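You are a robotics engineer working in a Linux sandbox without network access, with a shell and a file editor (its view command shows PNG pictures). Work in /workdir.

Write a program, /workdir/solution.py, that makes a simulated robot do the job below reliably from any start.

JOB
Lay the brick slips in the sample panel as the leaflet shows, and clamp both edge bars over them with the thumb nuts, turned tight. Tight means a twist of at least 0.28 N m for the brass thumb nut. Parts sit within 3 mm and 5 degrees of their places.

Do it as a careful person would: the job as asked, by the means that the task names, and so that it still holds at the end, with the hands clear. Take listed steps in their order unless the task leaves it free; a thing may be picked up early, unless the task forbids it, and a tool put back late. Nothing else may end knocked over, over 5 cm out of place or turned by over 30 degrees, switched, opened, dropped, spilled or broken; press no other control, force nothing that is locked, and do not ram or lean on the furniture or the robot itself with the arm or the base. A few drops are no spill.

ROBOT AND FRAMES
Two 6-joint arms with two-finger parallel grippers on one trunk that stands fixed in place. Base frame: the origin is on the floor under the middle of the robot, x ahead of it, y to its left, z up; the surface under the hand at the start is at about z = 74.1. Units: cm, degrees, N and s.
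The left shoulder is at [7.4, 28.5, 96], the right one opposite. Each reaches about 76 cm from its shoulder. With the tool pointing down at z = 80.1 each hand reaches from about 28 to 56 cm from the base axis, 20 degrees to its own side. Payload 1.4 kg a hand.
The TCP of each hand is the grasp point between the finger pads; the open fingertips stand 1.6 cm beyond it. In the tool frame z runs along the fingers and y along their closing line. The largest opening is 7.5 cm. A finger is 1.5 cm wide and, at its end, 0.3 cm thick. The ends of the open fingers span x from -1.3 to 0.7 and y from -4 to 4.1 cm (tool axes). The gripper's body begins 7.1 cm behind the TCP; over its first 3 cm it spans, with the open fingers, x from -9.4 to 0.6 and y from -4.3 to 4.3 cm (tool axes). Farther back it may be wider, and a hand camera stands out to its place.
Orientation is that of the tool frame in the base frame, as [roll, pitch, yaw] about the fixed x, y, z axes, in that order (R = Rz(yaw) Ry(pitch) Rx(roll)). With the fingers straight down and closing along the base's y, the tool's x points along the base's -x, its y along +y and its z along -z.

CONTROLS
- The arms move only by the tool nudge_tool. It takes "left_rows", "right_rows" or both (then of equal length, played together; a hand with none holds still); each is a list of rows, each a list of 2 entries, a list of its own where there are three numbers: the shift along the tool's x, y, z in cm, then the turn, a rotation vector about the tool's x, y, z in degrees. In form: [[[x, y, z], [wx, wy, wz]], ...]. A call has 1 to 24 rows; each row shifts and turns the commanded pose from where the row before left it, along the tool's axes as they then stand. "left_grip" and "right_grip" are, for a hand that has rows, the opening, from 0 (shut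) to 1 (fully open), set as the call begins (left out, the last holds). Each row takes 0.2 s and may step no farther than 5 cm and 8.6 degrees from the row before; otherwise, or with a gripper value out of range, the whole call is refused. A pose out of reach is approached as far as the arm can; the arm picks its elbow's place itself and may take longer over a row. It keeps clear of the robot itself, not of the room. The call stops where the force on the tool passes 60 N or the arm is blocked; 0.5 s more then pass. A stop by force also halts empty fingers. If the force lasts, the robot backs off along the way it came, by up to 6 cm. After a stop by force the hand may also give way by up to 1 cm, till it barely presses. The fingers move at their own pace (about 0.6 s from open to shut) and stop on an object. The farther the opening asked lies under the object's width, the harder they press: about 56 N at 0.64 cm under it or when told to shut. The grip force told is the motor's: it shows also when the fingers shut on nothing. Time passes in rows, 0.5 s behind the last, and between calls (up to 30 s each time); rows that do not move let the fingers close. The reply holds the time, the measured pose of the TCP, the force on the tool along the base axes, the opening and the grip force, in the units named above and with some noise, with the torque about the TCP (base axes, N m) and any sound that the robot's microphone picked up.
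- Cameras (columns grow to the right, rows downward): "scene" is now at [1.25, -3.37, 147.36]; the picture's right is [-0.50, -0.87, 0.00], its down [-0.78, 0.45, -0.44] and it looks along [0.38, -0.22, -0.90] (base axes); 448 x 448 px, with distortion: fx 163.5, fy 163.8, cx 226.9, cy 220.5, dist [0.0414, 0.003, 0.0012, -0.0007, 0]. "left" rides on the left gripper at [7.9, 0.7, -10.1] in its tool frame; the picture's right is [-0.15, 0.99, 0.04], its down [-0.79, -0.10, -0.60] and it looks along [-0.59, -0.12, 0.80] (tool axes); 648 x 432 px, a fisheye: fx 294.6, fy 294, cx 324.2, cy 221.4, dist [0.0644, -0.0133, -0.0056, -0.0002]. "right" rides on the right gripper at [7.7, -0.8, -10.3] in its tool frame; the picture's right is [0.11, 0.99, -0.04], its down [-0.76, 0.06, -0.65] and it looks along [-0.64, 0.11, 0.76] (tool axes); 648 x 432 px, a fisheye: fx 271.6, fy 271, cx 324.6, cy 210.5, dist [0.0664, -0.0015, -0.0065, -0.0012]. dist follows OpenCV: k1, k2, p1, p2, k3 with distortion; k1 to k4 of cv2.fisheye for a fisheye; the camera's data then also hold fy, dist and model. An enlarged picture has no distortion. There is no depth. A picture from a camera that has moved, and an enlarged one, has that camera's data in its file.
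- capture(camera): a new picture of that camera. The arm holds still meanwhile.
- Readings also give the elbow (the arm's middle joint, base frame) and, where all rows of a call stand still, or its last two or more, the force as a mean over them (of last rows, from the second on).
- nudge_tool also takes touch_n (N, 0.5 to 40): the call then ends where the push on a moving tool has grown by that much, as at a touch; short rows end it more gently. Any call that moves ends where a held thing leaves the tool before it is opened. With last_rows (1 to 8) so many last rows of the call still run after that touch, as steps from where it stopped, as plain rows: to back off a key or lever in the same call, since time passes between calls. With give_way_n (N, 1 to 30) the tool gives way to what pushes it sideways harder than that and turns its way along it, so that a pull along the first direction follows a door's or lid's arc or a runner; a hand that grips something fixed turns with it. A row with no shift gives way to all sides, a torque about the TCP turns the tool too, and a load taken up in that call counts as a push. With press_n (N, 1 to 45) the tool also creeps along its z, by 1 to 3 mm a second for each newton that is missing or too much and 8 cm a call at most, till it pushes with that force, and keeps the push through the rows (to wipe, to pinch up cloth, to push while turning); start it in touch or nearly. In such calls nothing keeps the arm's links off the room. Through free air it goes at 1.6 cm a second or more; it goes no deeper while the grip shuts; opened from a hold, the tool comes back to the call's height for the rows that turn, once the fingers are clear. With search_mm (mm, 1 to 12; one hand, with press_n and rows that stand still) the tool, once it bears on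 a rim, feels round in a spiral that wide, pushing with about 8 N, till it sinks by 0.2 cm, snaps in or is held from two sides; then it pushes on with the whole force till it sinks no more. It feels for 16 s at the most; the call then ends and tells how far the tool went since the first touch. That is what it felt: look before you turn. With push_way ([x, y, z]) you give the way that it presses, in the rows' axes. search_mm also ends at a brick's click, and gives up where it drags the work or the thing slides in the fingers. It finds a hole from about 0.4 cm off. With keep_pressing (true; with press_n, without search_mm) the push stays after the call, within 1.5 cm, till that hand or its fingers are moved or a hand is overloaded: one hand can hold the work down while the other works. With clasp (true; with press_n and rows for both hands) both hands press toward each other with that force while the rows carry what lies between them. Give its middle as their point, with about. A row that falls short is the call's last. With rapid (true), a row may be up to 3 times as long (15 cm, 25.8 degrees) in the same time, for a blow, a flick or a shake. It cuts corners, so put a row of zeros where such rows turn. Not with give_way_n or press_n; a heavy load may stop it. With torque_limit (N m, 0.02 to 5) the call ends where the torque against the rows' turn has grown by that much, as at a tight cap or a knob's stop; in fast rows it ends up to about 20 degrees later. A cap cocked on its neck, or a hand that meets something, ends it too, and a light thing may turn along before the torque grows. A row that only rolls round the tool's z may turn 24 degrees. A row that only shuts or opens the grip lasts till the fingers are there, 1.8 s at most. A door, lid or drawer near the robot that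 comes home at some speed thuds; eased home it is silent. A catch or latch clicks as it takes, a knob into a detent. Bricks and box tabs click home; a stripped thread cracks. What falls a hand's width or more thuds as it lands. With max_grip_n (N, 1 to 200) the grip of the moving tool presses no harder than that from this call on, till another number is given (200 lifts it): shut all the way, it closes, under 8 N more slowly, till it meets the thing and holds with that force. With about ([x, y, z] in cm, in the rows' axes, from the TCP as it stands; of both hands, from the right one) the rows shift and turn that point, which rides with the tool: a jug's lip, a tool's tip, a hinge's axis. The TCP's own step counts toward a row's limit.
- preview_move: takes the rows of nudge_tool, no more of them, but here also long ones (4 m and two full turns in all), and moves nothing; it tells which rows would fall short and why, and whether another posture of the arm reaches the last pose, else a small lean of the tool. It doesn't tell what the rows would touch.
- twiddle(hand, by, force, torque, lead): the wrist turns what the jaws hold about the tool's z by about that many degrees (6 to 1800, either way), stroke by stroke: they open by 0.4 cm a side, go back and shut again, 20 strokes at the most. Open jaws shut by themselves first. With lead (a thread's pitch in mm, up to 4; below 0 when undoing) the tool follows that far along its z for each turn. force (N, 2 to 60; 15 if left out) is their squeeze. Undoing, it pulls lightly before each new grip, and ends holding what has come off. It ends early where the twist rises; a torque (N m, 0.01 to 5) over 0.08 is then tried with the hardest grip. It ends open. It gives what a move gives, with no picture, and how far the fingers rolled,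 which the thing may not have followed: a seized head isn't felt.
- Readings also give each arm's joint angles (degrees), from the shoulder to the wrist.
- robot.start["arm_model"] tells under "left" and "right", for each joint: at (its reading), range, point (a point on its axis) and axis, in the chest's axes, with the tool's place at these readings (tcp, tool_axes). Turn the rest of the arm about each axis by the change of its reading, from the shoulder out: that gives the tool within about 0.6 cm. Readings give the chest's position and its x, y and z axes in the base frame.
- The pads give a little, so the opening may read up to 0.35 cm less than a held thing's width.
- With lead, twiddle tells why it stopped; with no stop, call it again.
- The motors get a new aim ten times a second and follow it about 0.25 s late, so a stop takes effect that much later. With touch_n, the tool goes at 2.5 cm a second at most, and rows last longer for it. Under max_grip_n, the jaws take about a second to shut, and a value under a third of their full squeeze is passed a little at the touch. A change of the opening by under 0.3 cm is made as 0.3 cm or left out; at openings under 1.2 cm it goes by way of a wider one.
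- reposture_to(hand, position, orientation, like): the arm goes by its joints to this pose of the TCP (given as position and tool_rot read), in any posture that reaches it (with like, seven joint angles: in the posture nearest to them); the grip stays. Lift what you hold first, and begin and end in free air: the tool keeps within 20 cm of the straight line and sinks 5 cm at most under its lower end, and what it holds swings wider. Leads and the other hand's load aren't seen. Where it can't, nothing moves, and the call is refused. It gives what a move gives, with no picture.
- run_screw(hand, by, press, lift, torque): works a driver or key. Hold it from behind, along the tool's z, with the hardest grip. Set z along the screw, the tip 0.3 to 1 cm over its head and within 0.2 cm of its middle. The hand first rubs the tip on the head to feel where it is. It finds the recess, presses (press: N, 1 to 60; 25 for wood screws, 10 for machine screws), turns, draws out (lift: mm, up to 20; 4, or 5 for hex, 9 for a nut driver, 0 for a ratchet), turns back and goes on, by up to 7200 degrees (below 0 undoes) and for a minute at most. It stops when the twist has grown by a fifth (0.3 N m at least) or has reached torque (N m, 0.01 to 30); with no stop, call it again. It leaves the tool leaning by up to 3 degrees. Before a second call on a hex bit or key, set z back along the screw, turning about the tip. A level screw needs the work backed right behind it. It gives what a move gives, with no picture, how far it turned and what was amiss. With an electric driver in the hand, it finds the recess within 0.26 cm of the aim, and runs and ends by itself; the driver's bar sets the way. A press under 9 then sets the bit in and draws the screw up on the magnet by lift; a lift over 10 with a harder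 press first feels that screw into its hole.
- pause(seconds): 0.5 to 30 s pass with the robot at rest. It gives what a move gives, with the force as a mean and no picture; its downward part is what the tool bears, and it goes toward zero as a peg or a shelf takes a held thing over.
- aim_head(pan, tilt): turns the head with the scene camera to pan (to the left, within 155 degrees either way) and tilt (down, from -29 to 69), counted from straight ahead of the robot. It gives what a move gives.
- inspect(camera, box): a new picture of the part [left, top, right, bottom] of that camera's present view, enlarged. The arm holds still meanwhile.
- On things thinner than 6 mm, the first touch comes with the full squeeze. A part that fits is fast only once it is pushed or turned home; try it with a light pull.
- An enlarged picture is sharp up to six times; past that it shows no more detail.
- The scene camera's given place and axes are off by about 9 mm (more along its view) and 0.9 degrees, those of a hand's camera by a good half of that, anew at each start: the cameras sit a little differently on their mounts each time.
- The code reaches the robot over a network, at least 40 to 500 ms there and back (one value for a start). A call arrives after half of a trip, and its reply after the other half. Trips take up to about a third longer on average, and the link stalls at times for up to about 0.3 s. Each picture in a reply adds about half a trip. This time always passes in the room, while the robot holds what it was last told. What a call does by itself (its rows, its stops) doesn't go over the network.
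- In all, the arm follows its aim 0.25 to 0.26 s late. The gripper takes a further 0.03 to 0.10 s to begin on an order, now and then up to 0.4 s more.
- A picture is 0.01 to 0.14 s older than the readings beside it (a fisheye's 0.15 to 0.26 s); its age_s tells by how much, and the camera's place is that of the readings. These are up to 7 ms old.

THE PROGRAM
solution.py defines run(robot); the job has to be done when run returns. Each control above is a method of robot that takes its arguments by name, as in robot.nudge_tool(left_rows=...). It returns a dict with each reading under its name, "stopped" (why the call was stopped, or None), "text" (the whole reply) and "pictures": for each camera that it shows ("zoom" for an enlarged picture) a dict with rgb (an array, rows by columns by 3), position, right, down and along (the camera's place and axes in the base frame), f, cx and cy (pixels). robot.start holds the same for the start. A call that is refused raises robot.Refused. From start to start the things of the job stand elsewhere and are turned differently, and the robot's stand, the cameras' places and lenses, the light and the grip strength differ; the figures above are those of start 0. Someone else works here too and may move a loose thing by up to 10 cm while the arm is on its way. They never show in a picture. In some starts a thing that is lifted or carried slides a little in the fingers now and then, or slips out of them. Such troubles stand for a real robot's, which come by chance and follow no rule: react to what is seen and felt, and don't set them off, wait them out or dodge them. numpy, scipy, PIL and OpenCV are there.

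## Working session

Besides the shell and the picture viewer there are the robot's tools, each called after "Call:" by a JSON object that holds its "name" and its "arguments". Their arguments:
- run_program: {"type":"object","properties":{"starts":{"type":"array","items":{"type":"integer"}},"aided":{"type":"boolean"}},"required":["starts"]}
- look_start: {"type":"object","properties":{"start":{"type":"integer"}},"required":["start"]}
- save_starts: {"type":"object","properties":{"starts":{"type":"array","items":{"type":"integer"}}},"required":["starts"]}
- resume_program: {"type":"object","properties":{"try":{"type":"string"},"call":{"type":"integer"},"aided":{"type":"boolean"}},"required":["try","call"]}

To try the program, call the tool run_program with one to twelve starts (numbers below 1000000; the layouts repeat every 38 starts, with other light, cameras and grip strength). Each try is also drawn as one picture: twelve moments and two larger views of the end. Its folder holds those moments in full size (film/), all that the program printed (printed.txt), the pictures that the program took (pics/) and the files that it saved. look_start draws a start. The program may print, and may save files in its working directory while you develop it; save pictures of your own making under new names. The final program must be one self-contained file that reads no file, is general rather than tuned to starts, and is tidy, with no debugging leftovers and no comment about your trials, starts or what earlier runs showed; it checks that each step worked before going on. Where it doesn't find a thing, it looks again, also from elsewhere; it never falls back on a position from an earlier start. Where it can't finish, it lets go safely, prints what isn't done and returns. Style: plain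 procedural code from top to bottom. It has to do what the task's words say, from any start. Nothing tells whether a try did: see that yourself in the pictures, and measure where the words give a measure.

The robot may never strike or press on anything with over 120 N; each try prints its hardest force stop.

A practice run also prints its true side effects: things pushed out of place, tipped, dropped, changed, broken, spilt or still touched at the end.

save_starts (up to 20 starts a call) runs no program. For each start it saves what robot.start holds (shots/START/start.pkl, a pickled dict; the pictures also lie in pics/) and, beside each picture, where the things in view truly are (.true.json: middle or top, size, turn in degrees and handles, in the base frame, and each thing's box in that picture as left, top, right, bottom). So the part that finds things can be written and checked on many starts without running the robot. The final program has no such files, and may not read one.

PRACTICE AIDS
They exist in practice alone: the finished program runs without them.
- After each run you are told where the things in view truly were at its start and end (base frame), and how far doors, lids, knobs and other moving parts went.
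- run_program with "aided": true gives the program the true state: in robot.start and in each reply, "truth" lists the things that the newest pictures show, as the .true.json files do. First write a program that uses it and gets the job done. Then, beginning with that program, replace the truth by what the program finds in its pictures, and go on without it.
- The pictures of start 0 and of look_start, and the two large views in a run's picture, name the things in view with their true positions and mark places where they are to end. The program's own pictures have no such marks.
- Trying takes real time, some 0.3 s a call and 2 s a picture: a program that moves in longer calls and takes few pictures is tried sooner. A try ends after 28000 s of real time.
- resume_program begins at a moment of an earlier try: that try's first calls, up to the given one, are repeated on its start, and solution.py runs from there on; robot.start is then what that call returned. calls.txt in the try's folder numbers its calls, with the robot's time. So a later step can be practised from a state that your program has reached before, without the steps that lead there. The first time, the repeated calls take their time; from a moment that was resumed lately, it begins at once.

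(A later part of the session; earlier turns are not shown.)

```bash
cd /workdir && grep -nE "ADVANCE thumb|NUTSEEN|TROUBLE|STOP|STARTED|SCREWED|PICKED.*nut|SURVEY|SEARCH" runs/069_start527/out.txt | tail -90 | cut -c1-230
```

```text
3:[12 t15] SURVEY [] [ 44.92 -14.83  74.1 ] [('r', [31.1, -57.2]), ('h', [47.2, -53.2]), ('y', [34.0, -42.9]), ('h', [61.5, -6.3]), ('h', [62.3, 12.9]), ('h', [58.9, -32.4]), ('e', [28.9, -4.1]), ('t', [58.9, -17.9]), ('r', [40.9,
136:[67 t139] SURVEY [] [ 45.63 -15.08  72.85] [('r', [31.6, -58.2]), ('h', [48.0, -54.1]), ('y', [34.5, -43.6]), ('h', [62.5, -6.4]), ('h', [59.8, -33.0]), ('h', [63.3, 13.1]), ('r', [41.3, 12.6]), ('e', [29.3, -4.1]), ('t', [59.
177:[102 t197] SURVEY [1] [ 45.63 -15.08  72.85] [('r', [31.6, -58.2]), ('h', [48.0, -54.1]), ('h', [62.5, -6.4]), ('h', [59.8, -33.0]), ('h', [63.3, 13.1]), ('e', [29.3, -4.1]), ('t', [59.9, -18.2]), ('r', [41.6, 12.7]), ('y', [4
229:[140 t260] SURVEY [0, 1] [ 45.63 -15.08  72.85] [('r', [31.6, -58.2]), ('h', [48.0, -54.1]), ('h', [62.5, -6.4]), ('h', [59.8, -33.0]), ('h', [63.3, 13.1]), ('r', [41.6, 12.7]), ('e', [29.3, -4.1]), ('t', [59.8, -18.2]), ('e',
278:[181 t321] SURVEY [0, 1, 2] [ 45.63 -15.08  72.85] [('h', [48.0, -54.1]), ('h', [62.5, -6.4]), ('h', [59.8, -33.0]), ('h', [63.3, 13.1]), ('r', [41.3, 12.6]), ('e', [29.3, -4.1]), ('t', [59.9, -18.2]), ('e', [28.6, -27.4]), ('
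317:[218 t385] SURVEY [0, 1, 2, 3] [ 45.63 -15.08  72.85] [('h', [48.0, -54.1]), ('h', [62.5, -6.4]), ('h', [59.8, -33.0]), ('h', [63.3, 13.1]), ('e', [29.3, -4.1]), ('t', [59.9, -18.2]), ('e', [28.6, -27.3]), ('t', [69.0, -51.1])
369:[261 t448] SURVEY [0, 1, 2, 3, 7] [ 45.63 -15.08  72.85] [('h', [62.5, -6.4]), ('h', [59.8, -33.0]), ('h', [63.3, 13.1]), ('e', [29.3, -4.1]), ('t', [59.9, -18.2]), ('e', [28.6, -27.4]), ('t', [69.0, -51.1])] 
421:[303 t514] SURVEY [0, 1, 2, 3, 4, 7] [ 45.63 -15.08  72.85] [('h', [62.5, -6.4]), ('h', [59.8, -33.0]), ('e', [29.3, -4.1]), ('t', [59.9, -18.2]), ('e', [28.6, -27.3]), ('t', [69.0, -51.1])] 
481:[353 t589] SURVEY [0, 1, 2, 3, 4, 6, 7] [ 45.63 -15.08  72.85] [('h', [62.5, -6.4]), ('e', [29.3, -4.1]), ('t', [59.9, -18.2]), ('e', [28.6, -27.3]), ('t', [69.0, -51.1])] 
579:[444 t758] SURVEY [0, 1, 2, 3, 4, 5, 6, 7] [ 45.63 -15.08  72.85] [('e', [29.3, -4.1]), ('t', [59.9, -18.2]), ('e', [28.6, -27.3]), ('t', [69.0, -51.1])] 
615:[475 t807] SURVEY [0, 1, 2, 3, 4, 5, 6, 7, 9] [ 45.63 -15.08  72.85] [('t', [59.9, -18.2]), ('e', [28.6, -27.4]), ('t', [69.0, -51.1])] 
693:[536 t888] SURVEY [0, 1, 2, 3, 4, 5, 6, 7, 8, 9] [ 45.63 -15.08  72.85] [('t', [59.9, -18.2]), ('t', [69.0, -51.1])] 
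694:[536 t888] ADVANCE thumb nut
696:[539 t903] NUTSEEN 0 [ 60.1  -18.54   0.05] 0.0 #322 0.71 0.40 0.28 [([61.1, -16.2, 73.8], 0), ([70.6, -49.2, 73.8], 0)]
698:[541 t905] NUTSEEN 0 [ 60.09 -18.37   0.12] 0.0 #323 0.69 0.00 0.00 [([61.1, -16.2, 73.8], 0), ([70.6, -49.2, 73.8], 0)]
709:[548 t914] PICKED right thumb nut 7 vs plan [-0.01  0.    0.28  0.13 -0.06  0.13] open 2.35 2.522456140350877
786:[616 t1027] STOP nudge_tool stopped in row 10 (right hand): the force on the tool passed its limit at 60 N (the readings are from after the stop); the commanded pose is now the measured one
824:[654 t1096] TROUBLE in start_nut the thumb nut does not take the thread
825:[654 t1096] TROUBLE in screw_on the thumb nut does not take the thread
826:[654 t1096] TROUBLE in seat_one the thumb nut does not take the thread
837:[669 t1118] SURVEY [0, 1, 2, 3, 4, 5, 6, 7, 8, 9] [ 45.63 -15.08  72.85] [('t', [69.0, -51.1]), ('t', [31.9, -42.0])] 
838:[669 t1118] ADVANCE thumb nut
840:[672 t1129] NUTSEEN 0 [ 32.01 -42.24  -0.07] 0.0 #362 0.79 0.42 0.25 [([33.2, -40.4, 73.8], 0), ([70.6, -49.2, 73.8], 0)]
842:[674 t1132] NUTSEEN 0 [ 31.99 -42.18  -0.  ] 0.0 #363 0.82 0.00 0.00 [([33.2, -40.4, 73.8], 0), ([70.6, -49.2, 73.8], 0)]
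849:[679 t1138] PICKED right thumb nut 5 vs plan [ 0.01  0.04  0.24  0.26  0.11 -0.31] open 2.4 2.522456140350877
865:[692 t1163] STARTED right 11 13 168 24 true [0.03 0.14 0.68 0.  ]
915:[752 t1330] STOP nudge_tool stopped in row 6 (right hand): the torque grew by the amount asked; the commanded pose is now the measured one
925:[761 t1342] SCREWED right 11 82 tilt 10
927:[767 t1350] SURVEY [0, 1, 2, 3, 4, 5, 6, 7, 8, 9, 11] [ 45.63 -15.08  72.85] [('t', [39.9, -34.2], 'perched')] 
928:[767 t1350] ADVANCE thumb nut
930:[770 t1361] NUTSEEN 0 [ 40.68 -35.3    4.13] 0.0 #371 0.70 0.53 0.00 [([42.0, -33.2, 77.4], 0), ([70.6, -49.2, 73.8], 0)]
931:[770 t1361] TROUBLE in seat_one the thumb nut is not where it was
935:[778 t1372] SURVEY [0, 1, 2, 3, 4, 5, 6, 7, 8, 9, 11] [ 45.63 -15.08  72.85] [('t', [39.9, -34.2], 'perched')] 
936:[778 t1372] ADVANCE thumb nut
938:[781 t1383] NUTSEEN 0 [ 40.56 -35.19   4.16] -0.0 #372 0.72 0.38 0.00 [([42.0, -33.2, 77.4], 0), ([70.6, -49.2, 73.8], 0)]
939:[781 t1383] TROUBLE in seat_one the thumb nut is not where it was
943:[789 t1392] SURVEY [0, 1, 2, 3, 4, 5, 6, 7, 8, 9, 11] [ 45.63 -15.08  72.85] [('t', [39.9, -34.2], 'perched')] 
944:[789 t1392] ADVANCE thumb nut
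946:[792 t1404] NUTSEEN 0 [ 40.72 -35.22   4.06] 0.0 #373 0.64 0.47 0.00 [([42.0, -33.2, 77.4], 0), ([70.6, -49.2, 73.8], 0)]
947:[792 t1404] TROUBLE in seat_one the thumb nut is not where it was
951:[800 t1414] SURVEY [0, 1, 2, 3, 4, 5, 6, 7, 8, 9, 11] [ 45.63 -15.08  72.85] [('t', [39.9, -34.2], 'perched')] 
952:[800 t1414] ADVANCE thumb nut
954:[803 t1426] NUTSEEN 0 [ 40.73 -35.2    3.91] 0.0 #374 0.74 0.48 0.33 [([42.0, -33.2, 77.4], 0), ([70.6, -49.2, 73.8], 0)]
955:[803 t1426] TROUBLE in seat_one the thumb nut is not where it was
959:[811 t1436] SURVEY [0, 1, 2, 3, 4, 5, 6, 7, 8, 9, 11] [ 45.63 -15.08  72.85] [('t', [39.9, -34.2], 'perched')] 
960:[811 t1436] ADVANCE thumb nut
962:[814 t1448] NUTSEEN 90 [ 38.43 -37.22   4.95] -95.0 #375 0.34 0.38 0.31 [([42.0, -33.2, 77.4], 0), ([70.6, -49.2, 73.8], 0)]
963:[814 t1448] TROUBLE in seat_one the thumb nut is not where it was
967:[822 t1458] SURVEY [0, 1, 2, 3, 4, 5, 6, 7, 8, 9, 11] [ 45.63 -15.08  72.85] [('t', [39.9, -34.2], 'perched')] 
968:[822 t1458] ADVANCE thumb nut
970:[825 t1470] NUTSEEN 90 [ 40.23 -36.86   5.02] 2.0 #376 0.37 0.41 0.17 [([42.0, -33.2, 77.4], 0), ([70.6, -49.2, 73.8], 0)]
971:[825 t1470] TROUBLE in seat_one the thumb nut is not where it was
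975:[833 t1481] SURVEY [0, 1, 2, 3, 4, 5, 6, 7, 8, 9, 11] [ 45.63 -15.08  72.85] [('t', [39.9, -34.2], 'perched')] 
976:[833 t1481] ADVANCE thumb nut
978:[836 t1491] NUTSEEN 0 [ 40.47 -35.23   4.22] -0.0 #377 0.71 0.44 0.00 [([42.0, -33.2, 77.4], 0), ([70.6, -49.2, 73.8], 0)]
979:[836 t1491] TROUBLE in seat_one the thumb nut is not where it was
983:[844 t1501] SURVEY [0, 1, 2, 3, 4, 5, 6, 7, 8, 9, 11] [ 45.63 -15.08  72.85] [('t', [39.9, -34.2], 'perched')] 
984:[844 t1501] ADVANCE thumb nut
986:[847 t1512] NUTSEEN 0 [ 40.57 -34.88   4.24] -0.0 #378 0.78 0.46 0.00 [([42.0, -33.2, 77.4], 0), ([70.6, -49.2, 73.8], 0)]
987:[847 t1512] TROUBLE in seat_one the thumb nut is not where it was
```

```bash
cd /workdir && grep -nE "ADVANCE thumb|NUTSEEN|TROUBLE|STOP|STARTED|SCREWED|PICKED.*nut|SURVEY.*9|SEARCH" runs/069_start520/out.txt | tail -40 | cut -c1-230; echo; grep -n -A14 "^def note_parts" ends/final_v3.py; sed -n 700,826p runs/069_start527/out.txt | cut -c1-200
```

```text
132:[67 t154] SURVEY [] [45.36 -4.6  75.1 ] [('y', [39.5, 44.6]), ('r', [40.1, -50.3]), ('h', [55.0, 40.6]), ('h', [66.0, 23.8]), ('h', [54.7, -45.5]), ('h', [67.7, -37.3]), ('r', [35.2, -33.3]), ('y', [46.7, 25.3]), ('e', [28.6, 
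624:[453 t835] SURVEY [0, 1, 2, 3, 4, 5, 6, 7, 9] [45.36 -4.6  75.1 ] [('e', [31.5, 13.5]), ('t', [60.5, -6.8]), ('t', [73.8, -42.1])] 
666:[488 t896] SURVEY [0, 1, 2, 3, 4, 5, 6, 7, 8, 9] [45.36 -4.6  75.1 ] [('t', [60.5, -6.8]), ('t', [73.8, -42.1])] 
667:[488 t896] ADVANCE thumb nut
669:[491 t912] NUTSEEN 0 [60.64 -7.05  0.  ] -0.0 #331 0.79 0.41 0.00 [([61.2, -7.1, 75.3], 0), ([74.2, -42.5, 75.3], 0)]
671:[493 t914] NUTSEEN 0 [60.49 -6.93 -0.08] -0.0 #332 0.76 0.00 0.00 [([61.2, -7.1, 75.3], 0), ([74.2, -42.5, 75.3], 0)]
676:[497 t921] PICKED right thumb nut 4 vs plan [-0.04 -0.04  0.08  0.05 -0.11 -0.14] open 2.52 2.71859649122807
684:[503 t934] ADVANCE thumb nut
686:[505 t938] NUTSEEN 0 [ 50.26 -35.8   -0.03] 0.0 #337 0.81 0.44 0.23 [([50.4, -35.8, 75.3], 0), ([74.2, -42.5, 75.3], 0)]
688:[507 t941] NUTSEEN 0 [ 50.2  -35.75   0.07] -0.0 #338 0.88 0.00 0.00 [([50.4, -35.8, 75.3], 0), ([74.2, -42.5, 75.3], 0)]
693:[511 t947] PICKED right thumb nut 4 vs plan [-0.    0.    0.15  0.06  0.07 -0.14] open 2.55 2.71859649122807
715:[526 t974] STARTED right 11 15 174 30 true [0.04 0.12 0.65 0.  ]
763:[578 t1115] STOP nudge_tool stopped in row 3 (right hand): the torque grew by the amount asked; the commanded pose is now the measured one
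772:[586 t1129] SCREWED right 11 75 tilt 10
774:[592 t1137] SURVEY [0, 1, 2, 3, 4, 5, 6, 7, 8, 9, 11] [45.36 -4.6  75.1 ] [('t', [42.2, -25.9], 'perched')] 
775:[592 t1137] ADVANCE thumb nut
777:[595 t1152] NUTSEEN 90 [ 39.54 -24.39   5.32] -32.0 #350 0.31 0.48 0.06 [([43.7, -26.8, 79.1], 0), ([74.2, -42.5, 75.3], 0)]
778:[595 t1152] ADVANCE thumb nut
779:[595 t1152] TROUBLE in travel there is no free way for the arm
780:[595 t1152] TROUBLE in seat_one there is no free way for the arm
782:[601 t1163] SURVEY [0, 1, 2, 3, 4, 5, 6, 7, 8, 9, 11] [45.36 -4.6  75.1 ] [('t', [42.2, -25.9], 'perched')] 
783:[601 t1163] ADVANCE thumb nut
785:[604 t1177] NUTSEEN 0 [ 43.44 -26.82   4.07] -0.0 #351 0.74 0.43 0.39 [([43.7, -26.8, 79.1], 0), ([74.2, -42.5, 75.3], 0)]
786:[604 t1177] TROUBLE in seat_one the thumb nut is not where it was
788:[610 t1187] SURVEY [0, 1, 2, 3, 4, 5, 6, 7, 8, 9, 11] [45.36 -4.6  75.1 ] [('t', [73.8, -42.1])] 
789:[610 t1187] ADVANCE thumb nut
791:[613 t1200] NUTSEEN 0 [ 74.27 -42.25   0.41] 0.0 #352 0.71 0.45 0.25 [([43.7, -26.8, 79.1], 0), ([74.2, -42.5, 75.3], 0)]
793:[615 t1203] NUTSEEN 0 [ 74.34 -42.09   0.47] 0.0 #353 0.77 0.00 0.00 [([43.7, -26.8, 79.1], 0), ([74.2, -42.5, 75.3], 0)]
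800:[620 t1211] PICKED right thumb nut 5 vs plan [ 0.1  -0.03  0.39 -0.2  -0.32  0.16] open 2.55 2.71859649122807
808:[626 t1223] ADVANCE thumb nut
810:[628 t1227] NUTSEEN 0 [ 50.71 -42.3    0.06] 0.0 #358 0.79 0.39 0.07 [([43.7, -26.8, 79.1], 0), ([50.8, -42.3, 75.3], 0)]
812:[630 t1230] NUTSEEN 0 [ 50.82 -42.29   0.33] 0.0 #359 0.82 0.00 0.00 [([43.7, -26.8, 79.1], 0), ([50.8, -42.3, 75.3], 0)]
817:[634 t1236] PICKED right thumb nut 4 vs plan [-0.19  0.31 -0.08  0.16  0.06  0.08] open 2.58 2.71859649122807
824:[640 t1250] ADVANCE thumb nut
827:[646 t1274] NUTSEEN 0 [ 29.07 -12.31   0.09] 0.0 #363 0.83 0.40 0.11 [([43.7, -26.8, 79.1], 0), ([29.5, -12.4, 75.3], 0)]
829:[648 t1277] NUTSEEN 0 [ 29.01 -12.24   0.08] -0.0 #364 0.85 0.00 0.00 [([43.7, -26.8, 79.1], 0), ([29.5, -12.4, 75.3], 0)]
834:[652 t1283] PICKED left thumb nut 4 vs plan [ 0.03 -0.08  0.18 -0.06 -0.12  0.08] open 2.57 2.71859649122807
855:[668 t1313] STARTED left 10 16 132 -12 true [ 0.07 -0.21  0.65  0.  ]
901:[724 t1459] SCREWED left 10 72 tilt 10
903:[730 t1468] SURVEY [0, 1, 2, 3, 4, 5, 6, 7, 8, 9, 10, 11] [45.36 -4.6  75.1 ] [] 

762:def note_parts(view, found):
763-    """Notes the candidates of a view as loose parts. One that lies on the panel is nearer the camera by its height."""
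764-    for _, kind, T in found:
765-        support, ray = support_under(kind, T), apply(T, xyz(z=size_of(kind)[2])) - view["camera"][:3, 3]
766-        add_part({"kind": kind, "pose": pose(ray / ray[2] * (table_height() + support - T[2, 3])) @ T, "perched": support > 0})
767-
768-
769-def map_table(view):
770-    """Maps the bare table, and as clutter the leaflets and whatever else is not of the kit."""
771-    for leaflet in world["leaflets"]:
772-        blot(view, leaflet, 3)
773-    colour, tint = colours(view), world["table tint"][1:]
774-    seen = on_map(view, view["usable"]) > 0.9
775-    bare = seen & (on_map(view, is_smooth(colour) & (colour[..., 1:] @ tint > 0.5 * tint @ tint)) > 0.9)
776-    panel = footprint("panel", world["panel"], 4)
[542 t907]   settle True 1 [ 0.18 -0.03  0.52  0.03 -0.09 -0.  ]
[543 t908]   move [-0.26 -0.21 -0.54 -0.16  0.26 -0.14] lead [-0.35 -0.2  -0.08] [5.7, 1.2, 0.3]
[544 t910]   move [ 0.22  0.01  0.29  0.02 -0.23 -0.17] lead [-0.14 -0.08  0.21] [6.1, 2.1, -1.1]
[544 t910]   settle True 1 [ 0.22  0.01  0.29  0.02 -0.23 -0.17]
[545 t911]   move [0.14 0.07 0.03 0.17 0.04 0.17] lead [ 0.   -0.05  0.24] [-8.5, -2.9, 2.2]
[545 t911]   settle True 1 [ 0.14  0.07 -0.12  0.17  0.04  0.17]
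[547 t914]   move [ 0.16  0.04  0.33  0.12 -0.43 -0.02] lead [0.05 0.01 0.38] [-1.9, -0.8, -1.6]
[548 t914]    fit#324 fit_part 0.51 [-0.    0.    0.   -0.04  0.04  0.  ]
[548 t914]    fit#325 fit_part 0.51 [-0.02  0.03  0.01  0.05  0.09  0.  ]
[548 t914] PICKED right thumb nut 7 vs plan [-0.01  0.    0.28  0.13 -0.06  0.13] open 2.35 2.522456140350877
[549 t918]   travel right 1 [ 40.83 -35.43  81.85] [ -4.  28. 104.  45.  80. -72.]
[550 t918]    fit#326 fit_part 0.10 [-0.   -0.   -0.   -0.   -0.03 -0.  ]
[550 t918]    fit#327 fit_part 0.21 [-0.24  0.4  -0.02  0.01 -0.01  0.  ]
[550 t918]    fit#328 fit_panel 0.66 [-0.17  0.    0.04  0.1  -0.19 -0.03]
[551 t920]   move [ 0.05  0.06  0.27 -0.1   0.06 -0.04] lead [0.05 0.06 0.26] [1.6, 0.0, 0.4]
[551 t920]   settle True 1 [ 0.05  0.06 -0.11 -0.1   0.06 -0.04]
[552 t921]   move [ 0.05  0.12 -0.18  0.1  -0.23  0.02] lead [0.11 0.05 0.08] [-1.8, 0.4, 1.8]
[553 t921]    fit#329 fit_part 0.08 [-0.   -0.   -0.    0.01 -0.07  0.  ]
[553 t921]    fit#330 fit_part 0.39 [-0.4   0.03 -0.05 -0.03  0.05  0.  ]
[553 t921]    fit#331 fit_panel 0.75 [ 0.11  0.06 -0.03 -0.    0.03 -0.1 ]
[554 t922]   move [ 0.22  0.05  0.21 -0.3  -0.33  0.24] lead [0.32 0.05 0.29] [-3.2, -0.2, 1.2]
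[555 t924]   move [0.06 0.11 0.01 0.08 0.04 0.04] lead [0.38 0.17 0.3 ] [-3.3, 0.7, 0.4]
[556 t925]   move [ 0.18 -0.01  0.02  0.02 -0.36  0.07] lead [0.57 0.16 0.32] [-4.4, -0.7, 0.3]
[557 t926]   move [-0.1  -0.03 -0.06  0.02  0.17 -0.04] lead [0.46 0.13 0.26] [-3.4, 0.0, 0.5]
[557 t926]   settle False 4 [-0.1  -0.03  0.02  0.02  0.17 -0.04]
[558 t926]    fit#332 fit_part 0.45 [ 0.    0.   -0.   -0.07  0.14  0.  ]
[558 t926]    fit#333 fit_part 0.45 [ 0.04  0.   -0.02 -0.02  0.07 -0.  ]
[558 t926]    fit#334 fit_panel 0.75 [-0.04 -0.    0.02  0.04  0.09  0.1 ]
[558 t926]   lined 7 [-0.    0.1  -0.03  0.18 -0.21 -0.05] true [-0.19  0.19  0.08 22.  ]
[559 t927]   move [-0.28 -0.07 -0.18 -0.04  0.45 -0.35] lead [0.2  0.21 0.08] [1.8, -0.6, -0.2]
[560 t928]   move [-0.06 -0.04 -0.1   0.05  0.42 -0.1 ] lead [ 0.15  0.2  -0.02] [-1.5, 0.1, 2.4]
[561 t929]   move [-0.07 -0.03 -0.34  0.07  0.2  -0.1 ] lead [ 0.08  0.16 -0.35] [-3.5, 0.4, 2.8]
[563 t936]   swing True 2 30 [-0.32  0.05 -0.18  0.59  0.46  0.48] Tz 0.06 2.35 [3.0, 0.1, 1.1]
[567 t946]   swing True 2 174 [-0.46 -0.22 -0.34  0.02  0.82  0.13] Tz -0.07 2.35 [0.0, -0.7, -1.7]
[568 t947]   move [-0.16  0.01 -0.27 -0.01  0.54 -0.1 ] lead [0.29 0.14 0.08] [-1.3, 0.1, 0.9]
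[569 t947]    fit#335 fit_part 0.42 [ 0.    0.    0.   -0.08  0.32  0.  ]
[569 t947]    fit#336 fit_part 0.56 [ 0.09 -0.11 -0.01 -0.03  0.08  0.  ]
[569 t947]    fit#337 fit_panel 0.70 [ 0.   -0.03  0.01  0.04 -0.   -0.11]
[570 t949]   move [-0.1  -0.11  0.02 -0.16 -0.03  0.04] lead [0.21 0.19 0.09] [-0.9, 0.4, -0.4]
[571 t950]   move [-0.11 -0.01  0.03  0.1   0.07  0.04] lead [0.09 0.2  0.12] [2.1, 0.6, -0.6]
[572 t951]   move [-0.07 -0.    0.03  0.1   0.07 -0.36] lead [0.02 0.2  0.15] [2.8, 0.2, -1.6]
[572 t951]   settle True 3 [-0.07 -0.   -0.17  0.1   0.07 -0.36]
[573 t951]    fit#338 fit_part 0.56 [ 0.    0.    0.   -0.04  0.1   0.  ]
[573 t951]    fit#339 fit_panel 0.74 [0.03 0.03 0.02 0.03 0.   0.1 ]
[573 t951]   lined 6 [-0.04  0.04  0.15  0.09 -0.18  0.26] true [-0.17  0.09  0.28 22.  ]
[574 t952]   move [ 0.    0.   -0.23  0.03  0.43 -0.01] lead [ 0.03  0.2  -0.08] [0.7, 0.4, 1.8]
[575 t953]   move [ 0.18 -0.03  0.03 -0.27 -0.29  0.04] lead [ 0.22  0.17 -0.06] [-3.6, 0.2, 1.0]
[576 t954]   move [-0.07  0.21 -0.17  0.48 -0.06  0.09] lead [ 0.14  0.28 -0.23] [-3.2, -0.7, 2.3]
[577 t956]   move [-0.06  0.18 -0.38  0.38 -0.03  0.14] lead [ 0.07  0.43 -0.61] [0.8, -0.3, 5.8]
[579 t962]   swing True 2 30 [-0.29 -0.02 -0.32  0.37  0.55  0.49] Tz 0.06 2.34 [-2.6, 0.3, 1.5]
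[583 t973]   swing True 2 174 [-0.22 -0.3  -0.14 -0.04  0.1   0.12] Tz -0.08 2.34 [-0.9, -0.1, -1.3]
[584 t974]   move [ 0.14  0.07  0.02 -0.26 -0.29 -0.18] lead [0.36 0.29 0.16] [-3.9, -0.5, 0.6]
[585 t974]    fit#340 fit_part 0.22 [-0.    0.   -0.   -0.04 -0.03 -0.  ]
[585 t974]    fit#341 fit_part 0.61 [ 0.22  0.09  0.01  0.03 -0.01 -0.  ]
[585 t974]    fit#342 fit_panel 0.72 [-0.03  0.02 -0.02 -0.16  0.06 -0.04]
[586 t975]   move [ 0.03 -0.02  0.13  0.21 -0.02  0.21] lead [0.4  0.34 0.29] [-2.2, 0.7, 0.5]
[586 t975]   settle True 1 [ 0.03 -0.02  0.11  0.21 -0.02  0.21]
[587 t975]    fit#343 fit_part 0.58 [-0.    0.   -0.    0.02  0.03 -0.  ]
[587 t975]    fit#344 fit_panel 0.75 [ 0.09 -0.02 -0.01  0.11 -0.12 -0.07]
[587 t975]   lined 4 [-0.11 -0.01 -0.1  -0.11 -0.12 -0.14] true [ 0.05  0.04  0.38 23.  ]
[588 t976]   move [-0.23 -0.11 -0.21  0.09  0.39 -0.14] lead [0.16 0.22 0.08] [0.0, 0.4, 1.3]
[589 t978]   move [ 0.1  -0.12  0.16 -0.24 -0.42 -0.19] lead [0.28 0.22 0.24] [-1.5, 1.8, 1.0]
[590 t979]   move [ 0.04  0.02  0.1   0.13 -0.04 -0.09] lead [0.32 0.23 0.33] [0.5, 0.6, 1.0]
[591 t980]   move [-0.03  0.02 -0.16  0.11  0.18  0.05] lead [0.29 0.24 0.18] [0.8, -0.4, 1.1]
[593 t986]   swing True 2 30 [-0.45  0.14 -0.2   0.84  0.55  0.61] Tz 0.05 2.34 [-3.1, 0.7, 0.9]
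[597 t997]   swing True 2 174 [-0.27 -0.37 -0.22  0.07  0.28  0.37] Tz -0.06 2.34 [-1.3, 0.6, -0.3]
[598 t998]   move [ 0.02 -0.02 -0.1  -0.06  0.03  0.19] lead [0.28 0.26 0.11] [-0.5, 0.0, 2.0]
[599 t998]    fit#345 fit_part 0.52 [ 0.    0.    0.   -0.07 -0.01  0.  ]
[599 t998]    fit#346 fit_part 0.53 [-0.    0.03 -0.    0.   -0.03  0.  ]
[599 t998]    fit#347 fit_panel 0.68 [-0.07 -0.02 -0.01 -0.04  0.07  0.08]
[599 t998]   lined 2 [ 0.06 -0.01  0.11  0.13 -0.   -0.27] true [ 0.21  0.03  0.58 23.  ]
[600 t999]   move [-0.03  0.03  0.14 -0.02 -0.27 -0.01] lead [0.26 0.29 0.25] [5.4, 0.3, -0.6]
[601 t1000]   move [-0.15 -0.08 -0.06  0.07  0.22 -0.01] lead [0.11 0.21 0.2 ] [4.0, -0.5, 0.3]
[602 t1001]   move [-0.   -0.09 -0.02  0.07  0.22 -0.01] lead [0.11 0.18 0.17] [0.8, 0.5, 1.0]
[603 t1002]   move [ 0.01 -0.1  -0.17 -0.22  0.03 -0.15] lead [0.14 0.2  0.  ] [-3.0, 1.6, 1.3]
[605 t1009]   swing True 2 30 [-0.73  0.32 -0.27  1.04  1.38  0.69] Tz 0.07 2.34 [-4.4, 0.6, 2.7]
[609 t1019]   swing True 2 174 [-0.2  -0.3  -0.2   0.05  0.36 -0.07] Tz 0.01 2.34 [0.4, -1.2, -0.2]
[610 t1020]   move [ 0.   -0.11 -0.11 -0.04 -0.05 -0.07] lead [0.21 0.11 0.09] [-2.0, -0.7, 1.2]
[611 t1020]    fit#348 fit_part 0.30 [-0.   -0.   -0.    0.09 -0.    0.  ]
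[611 t1020]    fit#349 fit_part 0.52 [-0.02 -0.04  0.    0.05  0.01 -0.  ]
[611 t1020]    fit#350 fit_panel 0.70 [-0.    0.01 -0.   -0.07 -0.02 -0.01]
[611 t1020]   lined 2 [-0.08  0.01  0.11 -0.04  0.04  0.08] true [-0.01  0.07  0.58 23.  ]
[612 t1022]   move [-0.08 -0.06 -0.07 -0.03 -0.25 -0.15] lead [0.14 0.19 0.02] [-0.9, 0.7, 0.3]
[613 t1023]   move [-0.16  0.01 -0.12 -0.03  0.28 -0.01] lead [-0.01  0.23 -0.09] [0.1, 0.9, 0.6]
[614 t1024]   move [ 0.02 -0.   -0.02 -0.03  0.28  0.02] lead [ 0.01  0.21 -0.11] [-3.5, 0.4, 3.1]
[615 t1025]   move [ 0.03  0.15 -0.21  0.47  0.18  0.07] lead [ 0.03  0.27 -0.32] [-1.9, 0.2, 2.6]
[616 t1027] STOP nudge_tool stopped in row 10 (right hand): the force on the tool passed its limit at 60 N (the readings are from after the stop); the commanded pose is now the measured one
[616 t1027]   swing False 1 30 [ -0.19  -0.53   0.39  -0.41   0.2  102.52] Tz 0.01 2.34 [-1.5, -0.1, 0.6]
[620 t1040]   swing True 2 174 [-0.25  0.04 -0.33  0.28  0.36  0.66] Tz -0.07 2.34 [-5.2, 0.2, 0.5]
[621 t1042]   move [ 0.11 -0.21 -0.02  0.1  -0.2  -0.06] lead [ 0.37 -0.18  0.31] [-3.6, 1.0, 0.3]
[622 t1042]    fit#351 fit_part 0.53 [ 0.   -0.    0.    0.06  0.06 -0.  ]
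[622 t1042]    fit#352 fit_panel 0.71 [ 0.02  0.01  0.02 -0.03 -0.02  0.04]
[623 t1043]   move [-0.05 -0.1   0.05  0.1  -0.03 -0.1 ] lead [ 0.32 -0.27  0.36] [-2.9, 1.7, 0.6]
[624 t1044]   move [-0.09  0.15 -0.01 -0.18  0.08  0.1 ] lead [ 0.23 -0.12  0.35] [-0.3, -0.4, -0.1]
[625 t1045]   move [-0.09  0.22  0.01  0.17  0.15  0.22] lead [ 0.12 -0.08  0.36] [0.2, -1.0, -1.2]
[626 t1046]   move [ 0.11 -0.07 -0.02 -0.23 -0.31  0.1 ] lead [ 0.23 -0.15  0.33] [1.0, -0.5, -1.4]
[626 t1046]   settle False 4 [ 0.11 -0.07  0.02 -0.23 -0.31  0.1 ]
[627 t1046]    fit#353 fit_part 0.56 [ 0.    0.    0.   -0.09  0.02  0.  ]
[627 t1046]    fit#354 fit_panel 0.71 [-0.03  0.01  0.03  0.15  0.08 -0.05]
[628 t1048]   move [-0.16 -0.04  0.01  0.21  0.19 -0.02] lead [ 0.07 -0.19  0.35] [1.4, -0.5, -0.4]
[629 t1049]   move [ 0.21 -0.16  0.14 -0.12 -0.09 -0.51] lead [ 0.29 -0.28  0.49] [-1.7, 0.1, -0.8]
[630 t1050]   move [ 0.19 -0.03 -0.05  0.15 -0.2   0.03] lead [ 0.49 -0.21  0.44] [-3.3, 1.6, 0.1]
[631 t1051]   move [-0.05 -0.02 -0.05 -0.14  0.13  0.06] lead [ 0.43 -0.23  0.39] [-6.7, 1.1, 0.4]
[631 t1051]   settle True 4 [-0.05 -0.02  0.11 -0.14  0.13  0.06]
[632 t1051]    fit#355 fit_part 0.50 [ 0.    0.    0.   -0.03  0.07  0.  ]
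[632 t1051]    fit#356 fit_part 0.55 [0.01 0.02 0.   0.05 0.02 0.  ]
[632 t1051]    fit#357 fit_panel 0.71 [-0.03 -0.03 -0.02 -0.06 -0.07  0.11]
[632 t1051]   lined 12 [-0.02  0.05 -0.08  0.1   0.23 -0.18] true [ 0.08  0.1   0.38 23.  ]
[633 t1052]   move [-0.    0.08  0.01  0.06 -0.27  0.09] lead [ 0.43 -0.2   0.39] [-2.4, 0.3, 1.3]
[634 t1053]   move [-0.4   0.11 -0.26  0.12  0.65 -0.04] lead [ 0.02 -0.16  0.14] [1.5, -0.5, 1.2]
[635 t1054]   move [-0.09  0.01 -0.04 -0.16  0.24 -0.03] lead [-0.07 -0.21  0.1 ] [0.0, -0.3, 1.5]
[636 t1056]   move [ 0.02  0.09 -0.08  0.43  0.11  0.3 ] lead [-0.04 -0.12  0.02] [-1.3, -0.7, 2.5]
[638 t1062]   swing True 2 30 [-0.42  0.13  0.01 -0.25  0.95  0.99] Tz 0.07 2.34 [-4.2, 0.8, 3.7]
[642 t1072]   swing True 2 174 [-0.24 -0.04 -0.39  0.19  0.39  0.54] Tz -0.03 2.34 [-2.4, 0.3, 0.2]
[643 t1074]   move [-0.15  0.02  0.05  0.21  0.09  0.08] lead [ 0.09 -0.03  0.44] [2.8, -1.1, -1.7]
[644 t1074]    fit#358 fit_part 0.59 [ 0.    0.    0.   -0.   -0.04  0.  ]
[644 t1074]    fit#359 fit_panel 0.75 [ 0.05  0.04  0.01  0.07 -0.   -0.1 ]
[644 t1074]   lined 2 [-0.06  0.1  -0.06  0.07 -0.14  0.02] true [ 0.07  0.19  0.38 22.  ]
[645 t1075]   move [-0.21 -0.13 -0.34 -0.18  0.28 -0.08] lead [-0.09  0.02  0.11] [-0.1, -0.1, 0.6]
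[646 t1076]   move [ 0.01 -0.01 -0.09  0.16  0.04 -0.1 ] lead [-0.08  0.01  0.02] [-3.6, 1.3, 0.9]
[647 t1077]   move [ 0.07 -0.09  0.02 -0.18 -0.24 -0.18] lead [-0.   -0.08  0.04] [-0.1, 0.8, 1.6]
[648 t1078]   move [ 0.    0.06 -0.06  0.12 -0.05  0.19] lead [ 0.   -0.02 -0.02] [1.2, 0.7, 3.3]
[650 t1085]   swing True 2 30 [-0.01  0.35 -0.28  0.56 -0.2   0.84] Tz 0.08 2.34 [-1.8, 0.5, 2.8]
[654 t1096]   swing True 2 174 [-0.15  0.13 -0.34  0.17  0.25  0.4 ] Tz -0.07 2.33 [-3.6, 0.5, 0.7]
[654 t1096] TROUBLE in start_nut the thumb nut does not take the thread
[654 t1096] TROUBLE in screw_on the thumb nut does not take the thread
[654 t1096] TROUBLE in seat_one the thumb nut does not take the thread
```

```bash
cd /workdir && for r in 538 544 565 520; do echo == $r; awk '/ADVANCE thumb/{f=1} f' runs/069_start$r/out.txt | grep -E "lined|TROUBLE|STOP|STARTED|SCREWED|TIGHTEN" | cut -c1-170 | uniq | head -50; done
```

```text
== 538
[661 t1040]   lined 4 [-0.07  0.04  0.15  0.19  0.12  0.03] true [-0.23  0.21  0.04 19.  ]
[672 t1062]   lined 2 [-0.09  0.01  0.02  0.08  0.17  0.32] true [-0.23  0.21 -0.06 19.  ]
[683 t1084]   lined 2 [-0.08  0.09  0.02 -0.07  0.28  0.17] true [-0.24  0.3  -0.06 19.  ]
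[694 t1106]   lined 2 [-0.07  0.02  0.06  0.08 -0.06  0.16] true [-0.28  0.22 -0.06 18.  ]
[705 t1128]   lined 2 [ 0.05 -0.03  0.05  0.08  0.24 -0.17] true [-0.18  0.19 -0.06 18.  ]
[716 t1150]   lined 2 [ 0.02  0.12 -0.03  0.55 -0.1  -0.06] true [-0.17  0.36 -0.16 19.  ]
[727 t1172]   lined 2 [ 0.07  0.   -0.05 -0.34  0.2  -0.26] true [-0.1   0.17 -0.16 18.  ]
[736 t1193] TROUBLE in start_nut the thumb nut does not take the thread
[736 t1193] TROUBLE in screw_on the thumb nut does not take the thread
[736 t1193] TROUBLE in seat_one the thumb nut does not take the thread
== 544
[563 t871]   lined 6 [ 0.09 -0.02 -0.08  0.18 -0.15  0.06] true [-0.01 -0.1  -0.2   0.  ]
[571 t885] STARTED right 11 18 144 0 true [-0.11 -0.1   0.7   0.  ]
[630 t1035] STOP nudge_tool stopped in row 4 (right hand): the torque grew by the amount asked; the commanded pose is now the measured one
[636 t1043] TIGHTEN True 6 0.08 0.59
[638 t1047] SCREWED right 11 85 tilt 10
[676 t1103]   lined 5 [ 0.03 -0.06 -0.22 -0.14  0.16 -0.19] true [ 0.21  0.1  -0.1   0.  ]
[684 t1118] STARTED left 10 15 114 -30 true [0.1 0.2 0.7 0. ]
[736 t1264] STOP nudge_tool stopped in row 5 (left hand): the torque grew by the amount asked; the commanded pose is now the measured one
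[742 t1271] TIGHTEN True 6 0.11499999999999999 0.64
[744 t1275] SCREWED left 10 75 tilt 10
== 565
[577 t1060]   lined 9 [-0.04  0.08  0.09  0.06  0.08  0.1 ] true [-0.12  0.5   0.09 19.  ]
[595 t1091]   lined 9 [ 0.07  0.03 -0.04 -0.1   0.08 -0.21] true [-0.12  0.5  -0.01 19.  ]
[609 t1118]   lined 5 [-0.05 -0.05 -0.04 -0.1   0.13 -0.24] true [-0.29  0.36 -0.01 19.  ]
[622 t1143]   lined 4 [ 0.06  0.03 -0.06 -0.03  0.14 -0.12] true [-0.28  0.11 -0.01 18.  ]
[634 t1168]   lined 2 [ 0.01  0.06  0.31  0.17  0.03 -0.16] true [-0.29  0.1   0.39 19.  ]
[648 t1195]   lined 5 [ 0.05  0.02  0.11  0.03 -0.03 -0.07] true [-0.27  0.01  0.19 18.  ]
[672 t1232]   lined 14 [ 0.09 -0.   -0.25  0.09 -0.02 -0.08] true [-0.16  0.03 -0.11 18.  ]
[682 t1256] TROUBLE in start_nut the thumb nut does not take the thread
[682 t1256] TROUBLE in screw_on the thumb nut does not take the thread
[682 t1256] TROUBLE in seat_one the thumb nut does not take the thread
[718 t1319]   lined 11 [-0.02 -0.09 -0.1  -0.08 -0.12  0.02] true [ 0.87  0.22 -0.11 20.  ]
[732 t1345]   lined 4 [-0.1   0.    0.09 -0.17  0.01  0.13] true [ 0.75  0.29  0.09 20.  ]
[744 t1370]   lined 2 [-0.02 -0.08 -0.06 -0.55  0.06  0.01] true [ 0.87  0.22 -0.11 20.  ]
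[767 t1407]   lined 13 [-0.05 -0.03 -0.13 -0.22  0.12 -0.02] true [ 0.54 -0.31 -0.21 20.  ]
[785 t1438]   lined 8 [ 0.07  0.04  0.   -0.07 -0.03 -0.25] true [ 0.7  -0.19 -0.01 20.  ]
[796 t1461]   lined 2 [-0.08  0.   -0.   -0.27 -0.    0.13] true [ 0.43 -0.34 -0.01 20.  ]
[809 t1486]   lined 4 [ 0.01 -0.03 -0.08  0.15  0.08  0.09] true [ 0.54 -0.33 -0.11 20.  ]
[819 t1510] TROUBLE in start_nut the thumb nut does not take the thread
[819 t1510] TROUBLE in screw_on the thumb nut does not take the thread
[819 t1510] TROUBLE in seat_one the thumb nut does not take the thread
[847 t1562]   lined 2 [ 0.09 -0.05  0.34  0.11  0.02  0.02] true [-0.44 -0.8   0.29 21.  ]
[865 t1593]   lined 9 [ 0.03  0.11  0.1   0.2   0.26 -0.12] true [-0.48 -0.61  0.09 22.  ]
[881 t1622]   lined 6 [ 0.03 -0.03  0.21  0.14  0.01  0.26] true [-0.46 -0.7   0.19 21.  ]
[895 t1649]   lined 5 [ 0.   -0.06 -0.17 -0.11 -0.2  -0.32] true [-0.76 -0.92 -0.21 21.  ]
[911 t1678]   lined 6 [-0.05  0.02 -0.03  0.19 -0.02  0.1 ] true [-0.79 -0.84 -0.01 21.  ]
[928 t1708]   lined 7 [ 0.01  0.12  0.21  0.14 -0.14  0.1 ] true [-0.92 -0.75  0.19 21.  ]
[940 t1732]   lined 2 [ 0.08 -0.01  0.04 -0.12 -0.22  0.08] true [-0.76 -0.93 -0.01 20.  ]
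[950 t1756] TROUBLE in start_nut the thumb nut does not take the thread
[950 t1756] TROUBLE in screw_on the thumb nut does not take the thread
[950 t1756] TROUBLE in seat_one the thumb nut does not take the thread
[981 t1814]   lined 2 [-0.08  0.02  0.04  0.59  0.29  0.04] true [-0.42  0.02 -0.11  1.  ]
[997 t1843]   lined 6 [-0.04  0.05  0.03  0.01 -0.23 -0.17] true [-0.32  0.05 -0.01  2.  ]
[1017 t1876]   lined 10 [-0.02  0.01 -0.04 -0.01  0.13 -0.19] true [-0.3  -0.05 -0.11  0.  ]
[1033 t1905]   lined 6 [-0.01  0.05  0.14  0.15 -0.19  0.14] true [-0.26  0.02  0.09  1.  ]
[1041 t1921] STARTED right 11 66 156 12 true [-0.03  0.11  0.69  0.  ]
[1100 t2096] STOP nudge_tool stopped in row 4 (right hand): the torque grew by the amount asked; the commanded pose is now the measured one
[1113 t2113] TIGHTEN True 13 0.12 0.61
[1115 t2117] SCREWED right 11 140 tilt 10
[1154 t2201]   lined 2 [ 0.06 -0.01  0.25 -0.14  0.02  0.28] true [-0.23  0.13  0.29  1.  ]
[1162 t2219] STARTED left 10 12 126 -18 true [-0.01  0.08  0.69  0.  ]
[1222 t2393] TROUBLE in screw_on the thumb nut is not in the fingers
[1222 t2393] TROUBLE in seat_one the thumb nut is not in the fingers
[1244 t2447] STOP nudge_tool stopped in row 4 (left hand): the torque grew by the amount asked; the commanded pose is now the measured one
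[1258 t2464] TIGHTEN True 14 0.1 0.55
== 520
[518 t958]   lined 4 [-0.1  -0.02 -0.04 -0.1   0.17 -0.07] true [-0.26  0.09 -0.05  0.  ]
[526 t974] STARTED right 11 15 174 30 true [0.04 0.12 0.65 0.  ]
[578 t1115] STOP nudge_tool stopped in row 3 (right hand): the torque grew by the amount asked; the commanded pose is now the measured one
[584 t1125] TIGHTEN True 6 0.07500000000000001 0.65
[586 t1129] SCREWED right 11 75 tilt 10
[595 t1152] TROUBLE in travel there is no free way for the arm
[595 t1152] TROUBLE in seat_one there is no free way for the arm
[604 t1177] TROUBLE in seat_one the thumb nut is not where it was
[660 t1296]   lined 4 [ 0.    0.05 -0.12  0.09  0.11  0.1 ] true [-0.05 -0.02 -0.05  1.  ]
[668 t1313] STARTED left 10 16 132 -12 true [ 0.07 -0.21  0.65  0.  ]
[722 t1455] TIGHTEN True 14 0.08 0.65
[724 t1459] SCREWED left 10 72 tilt 10
```

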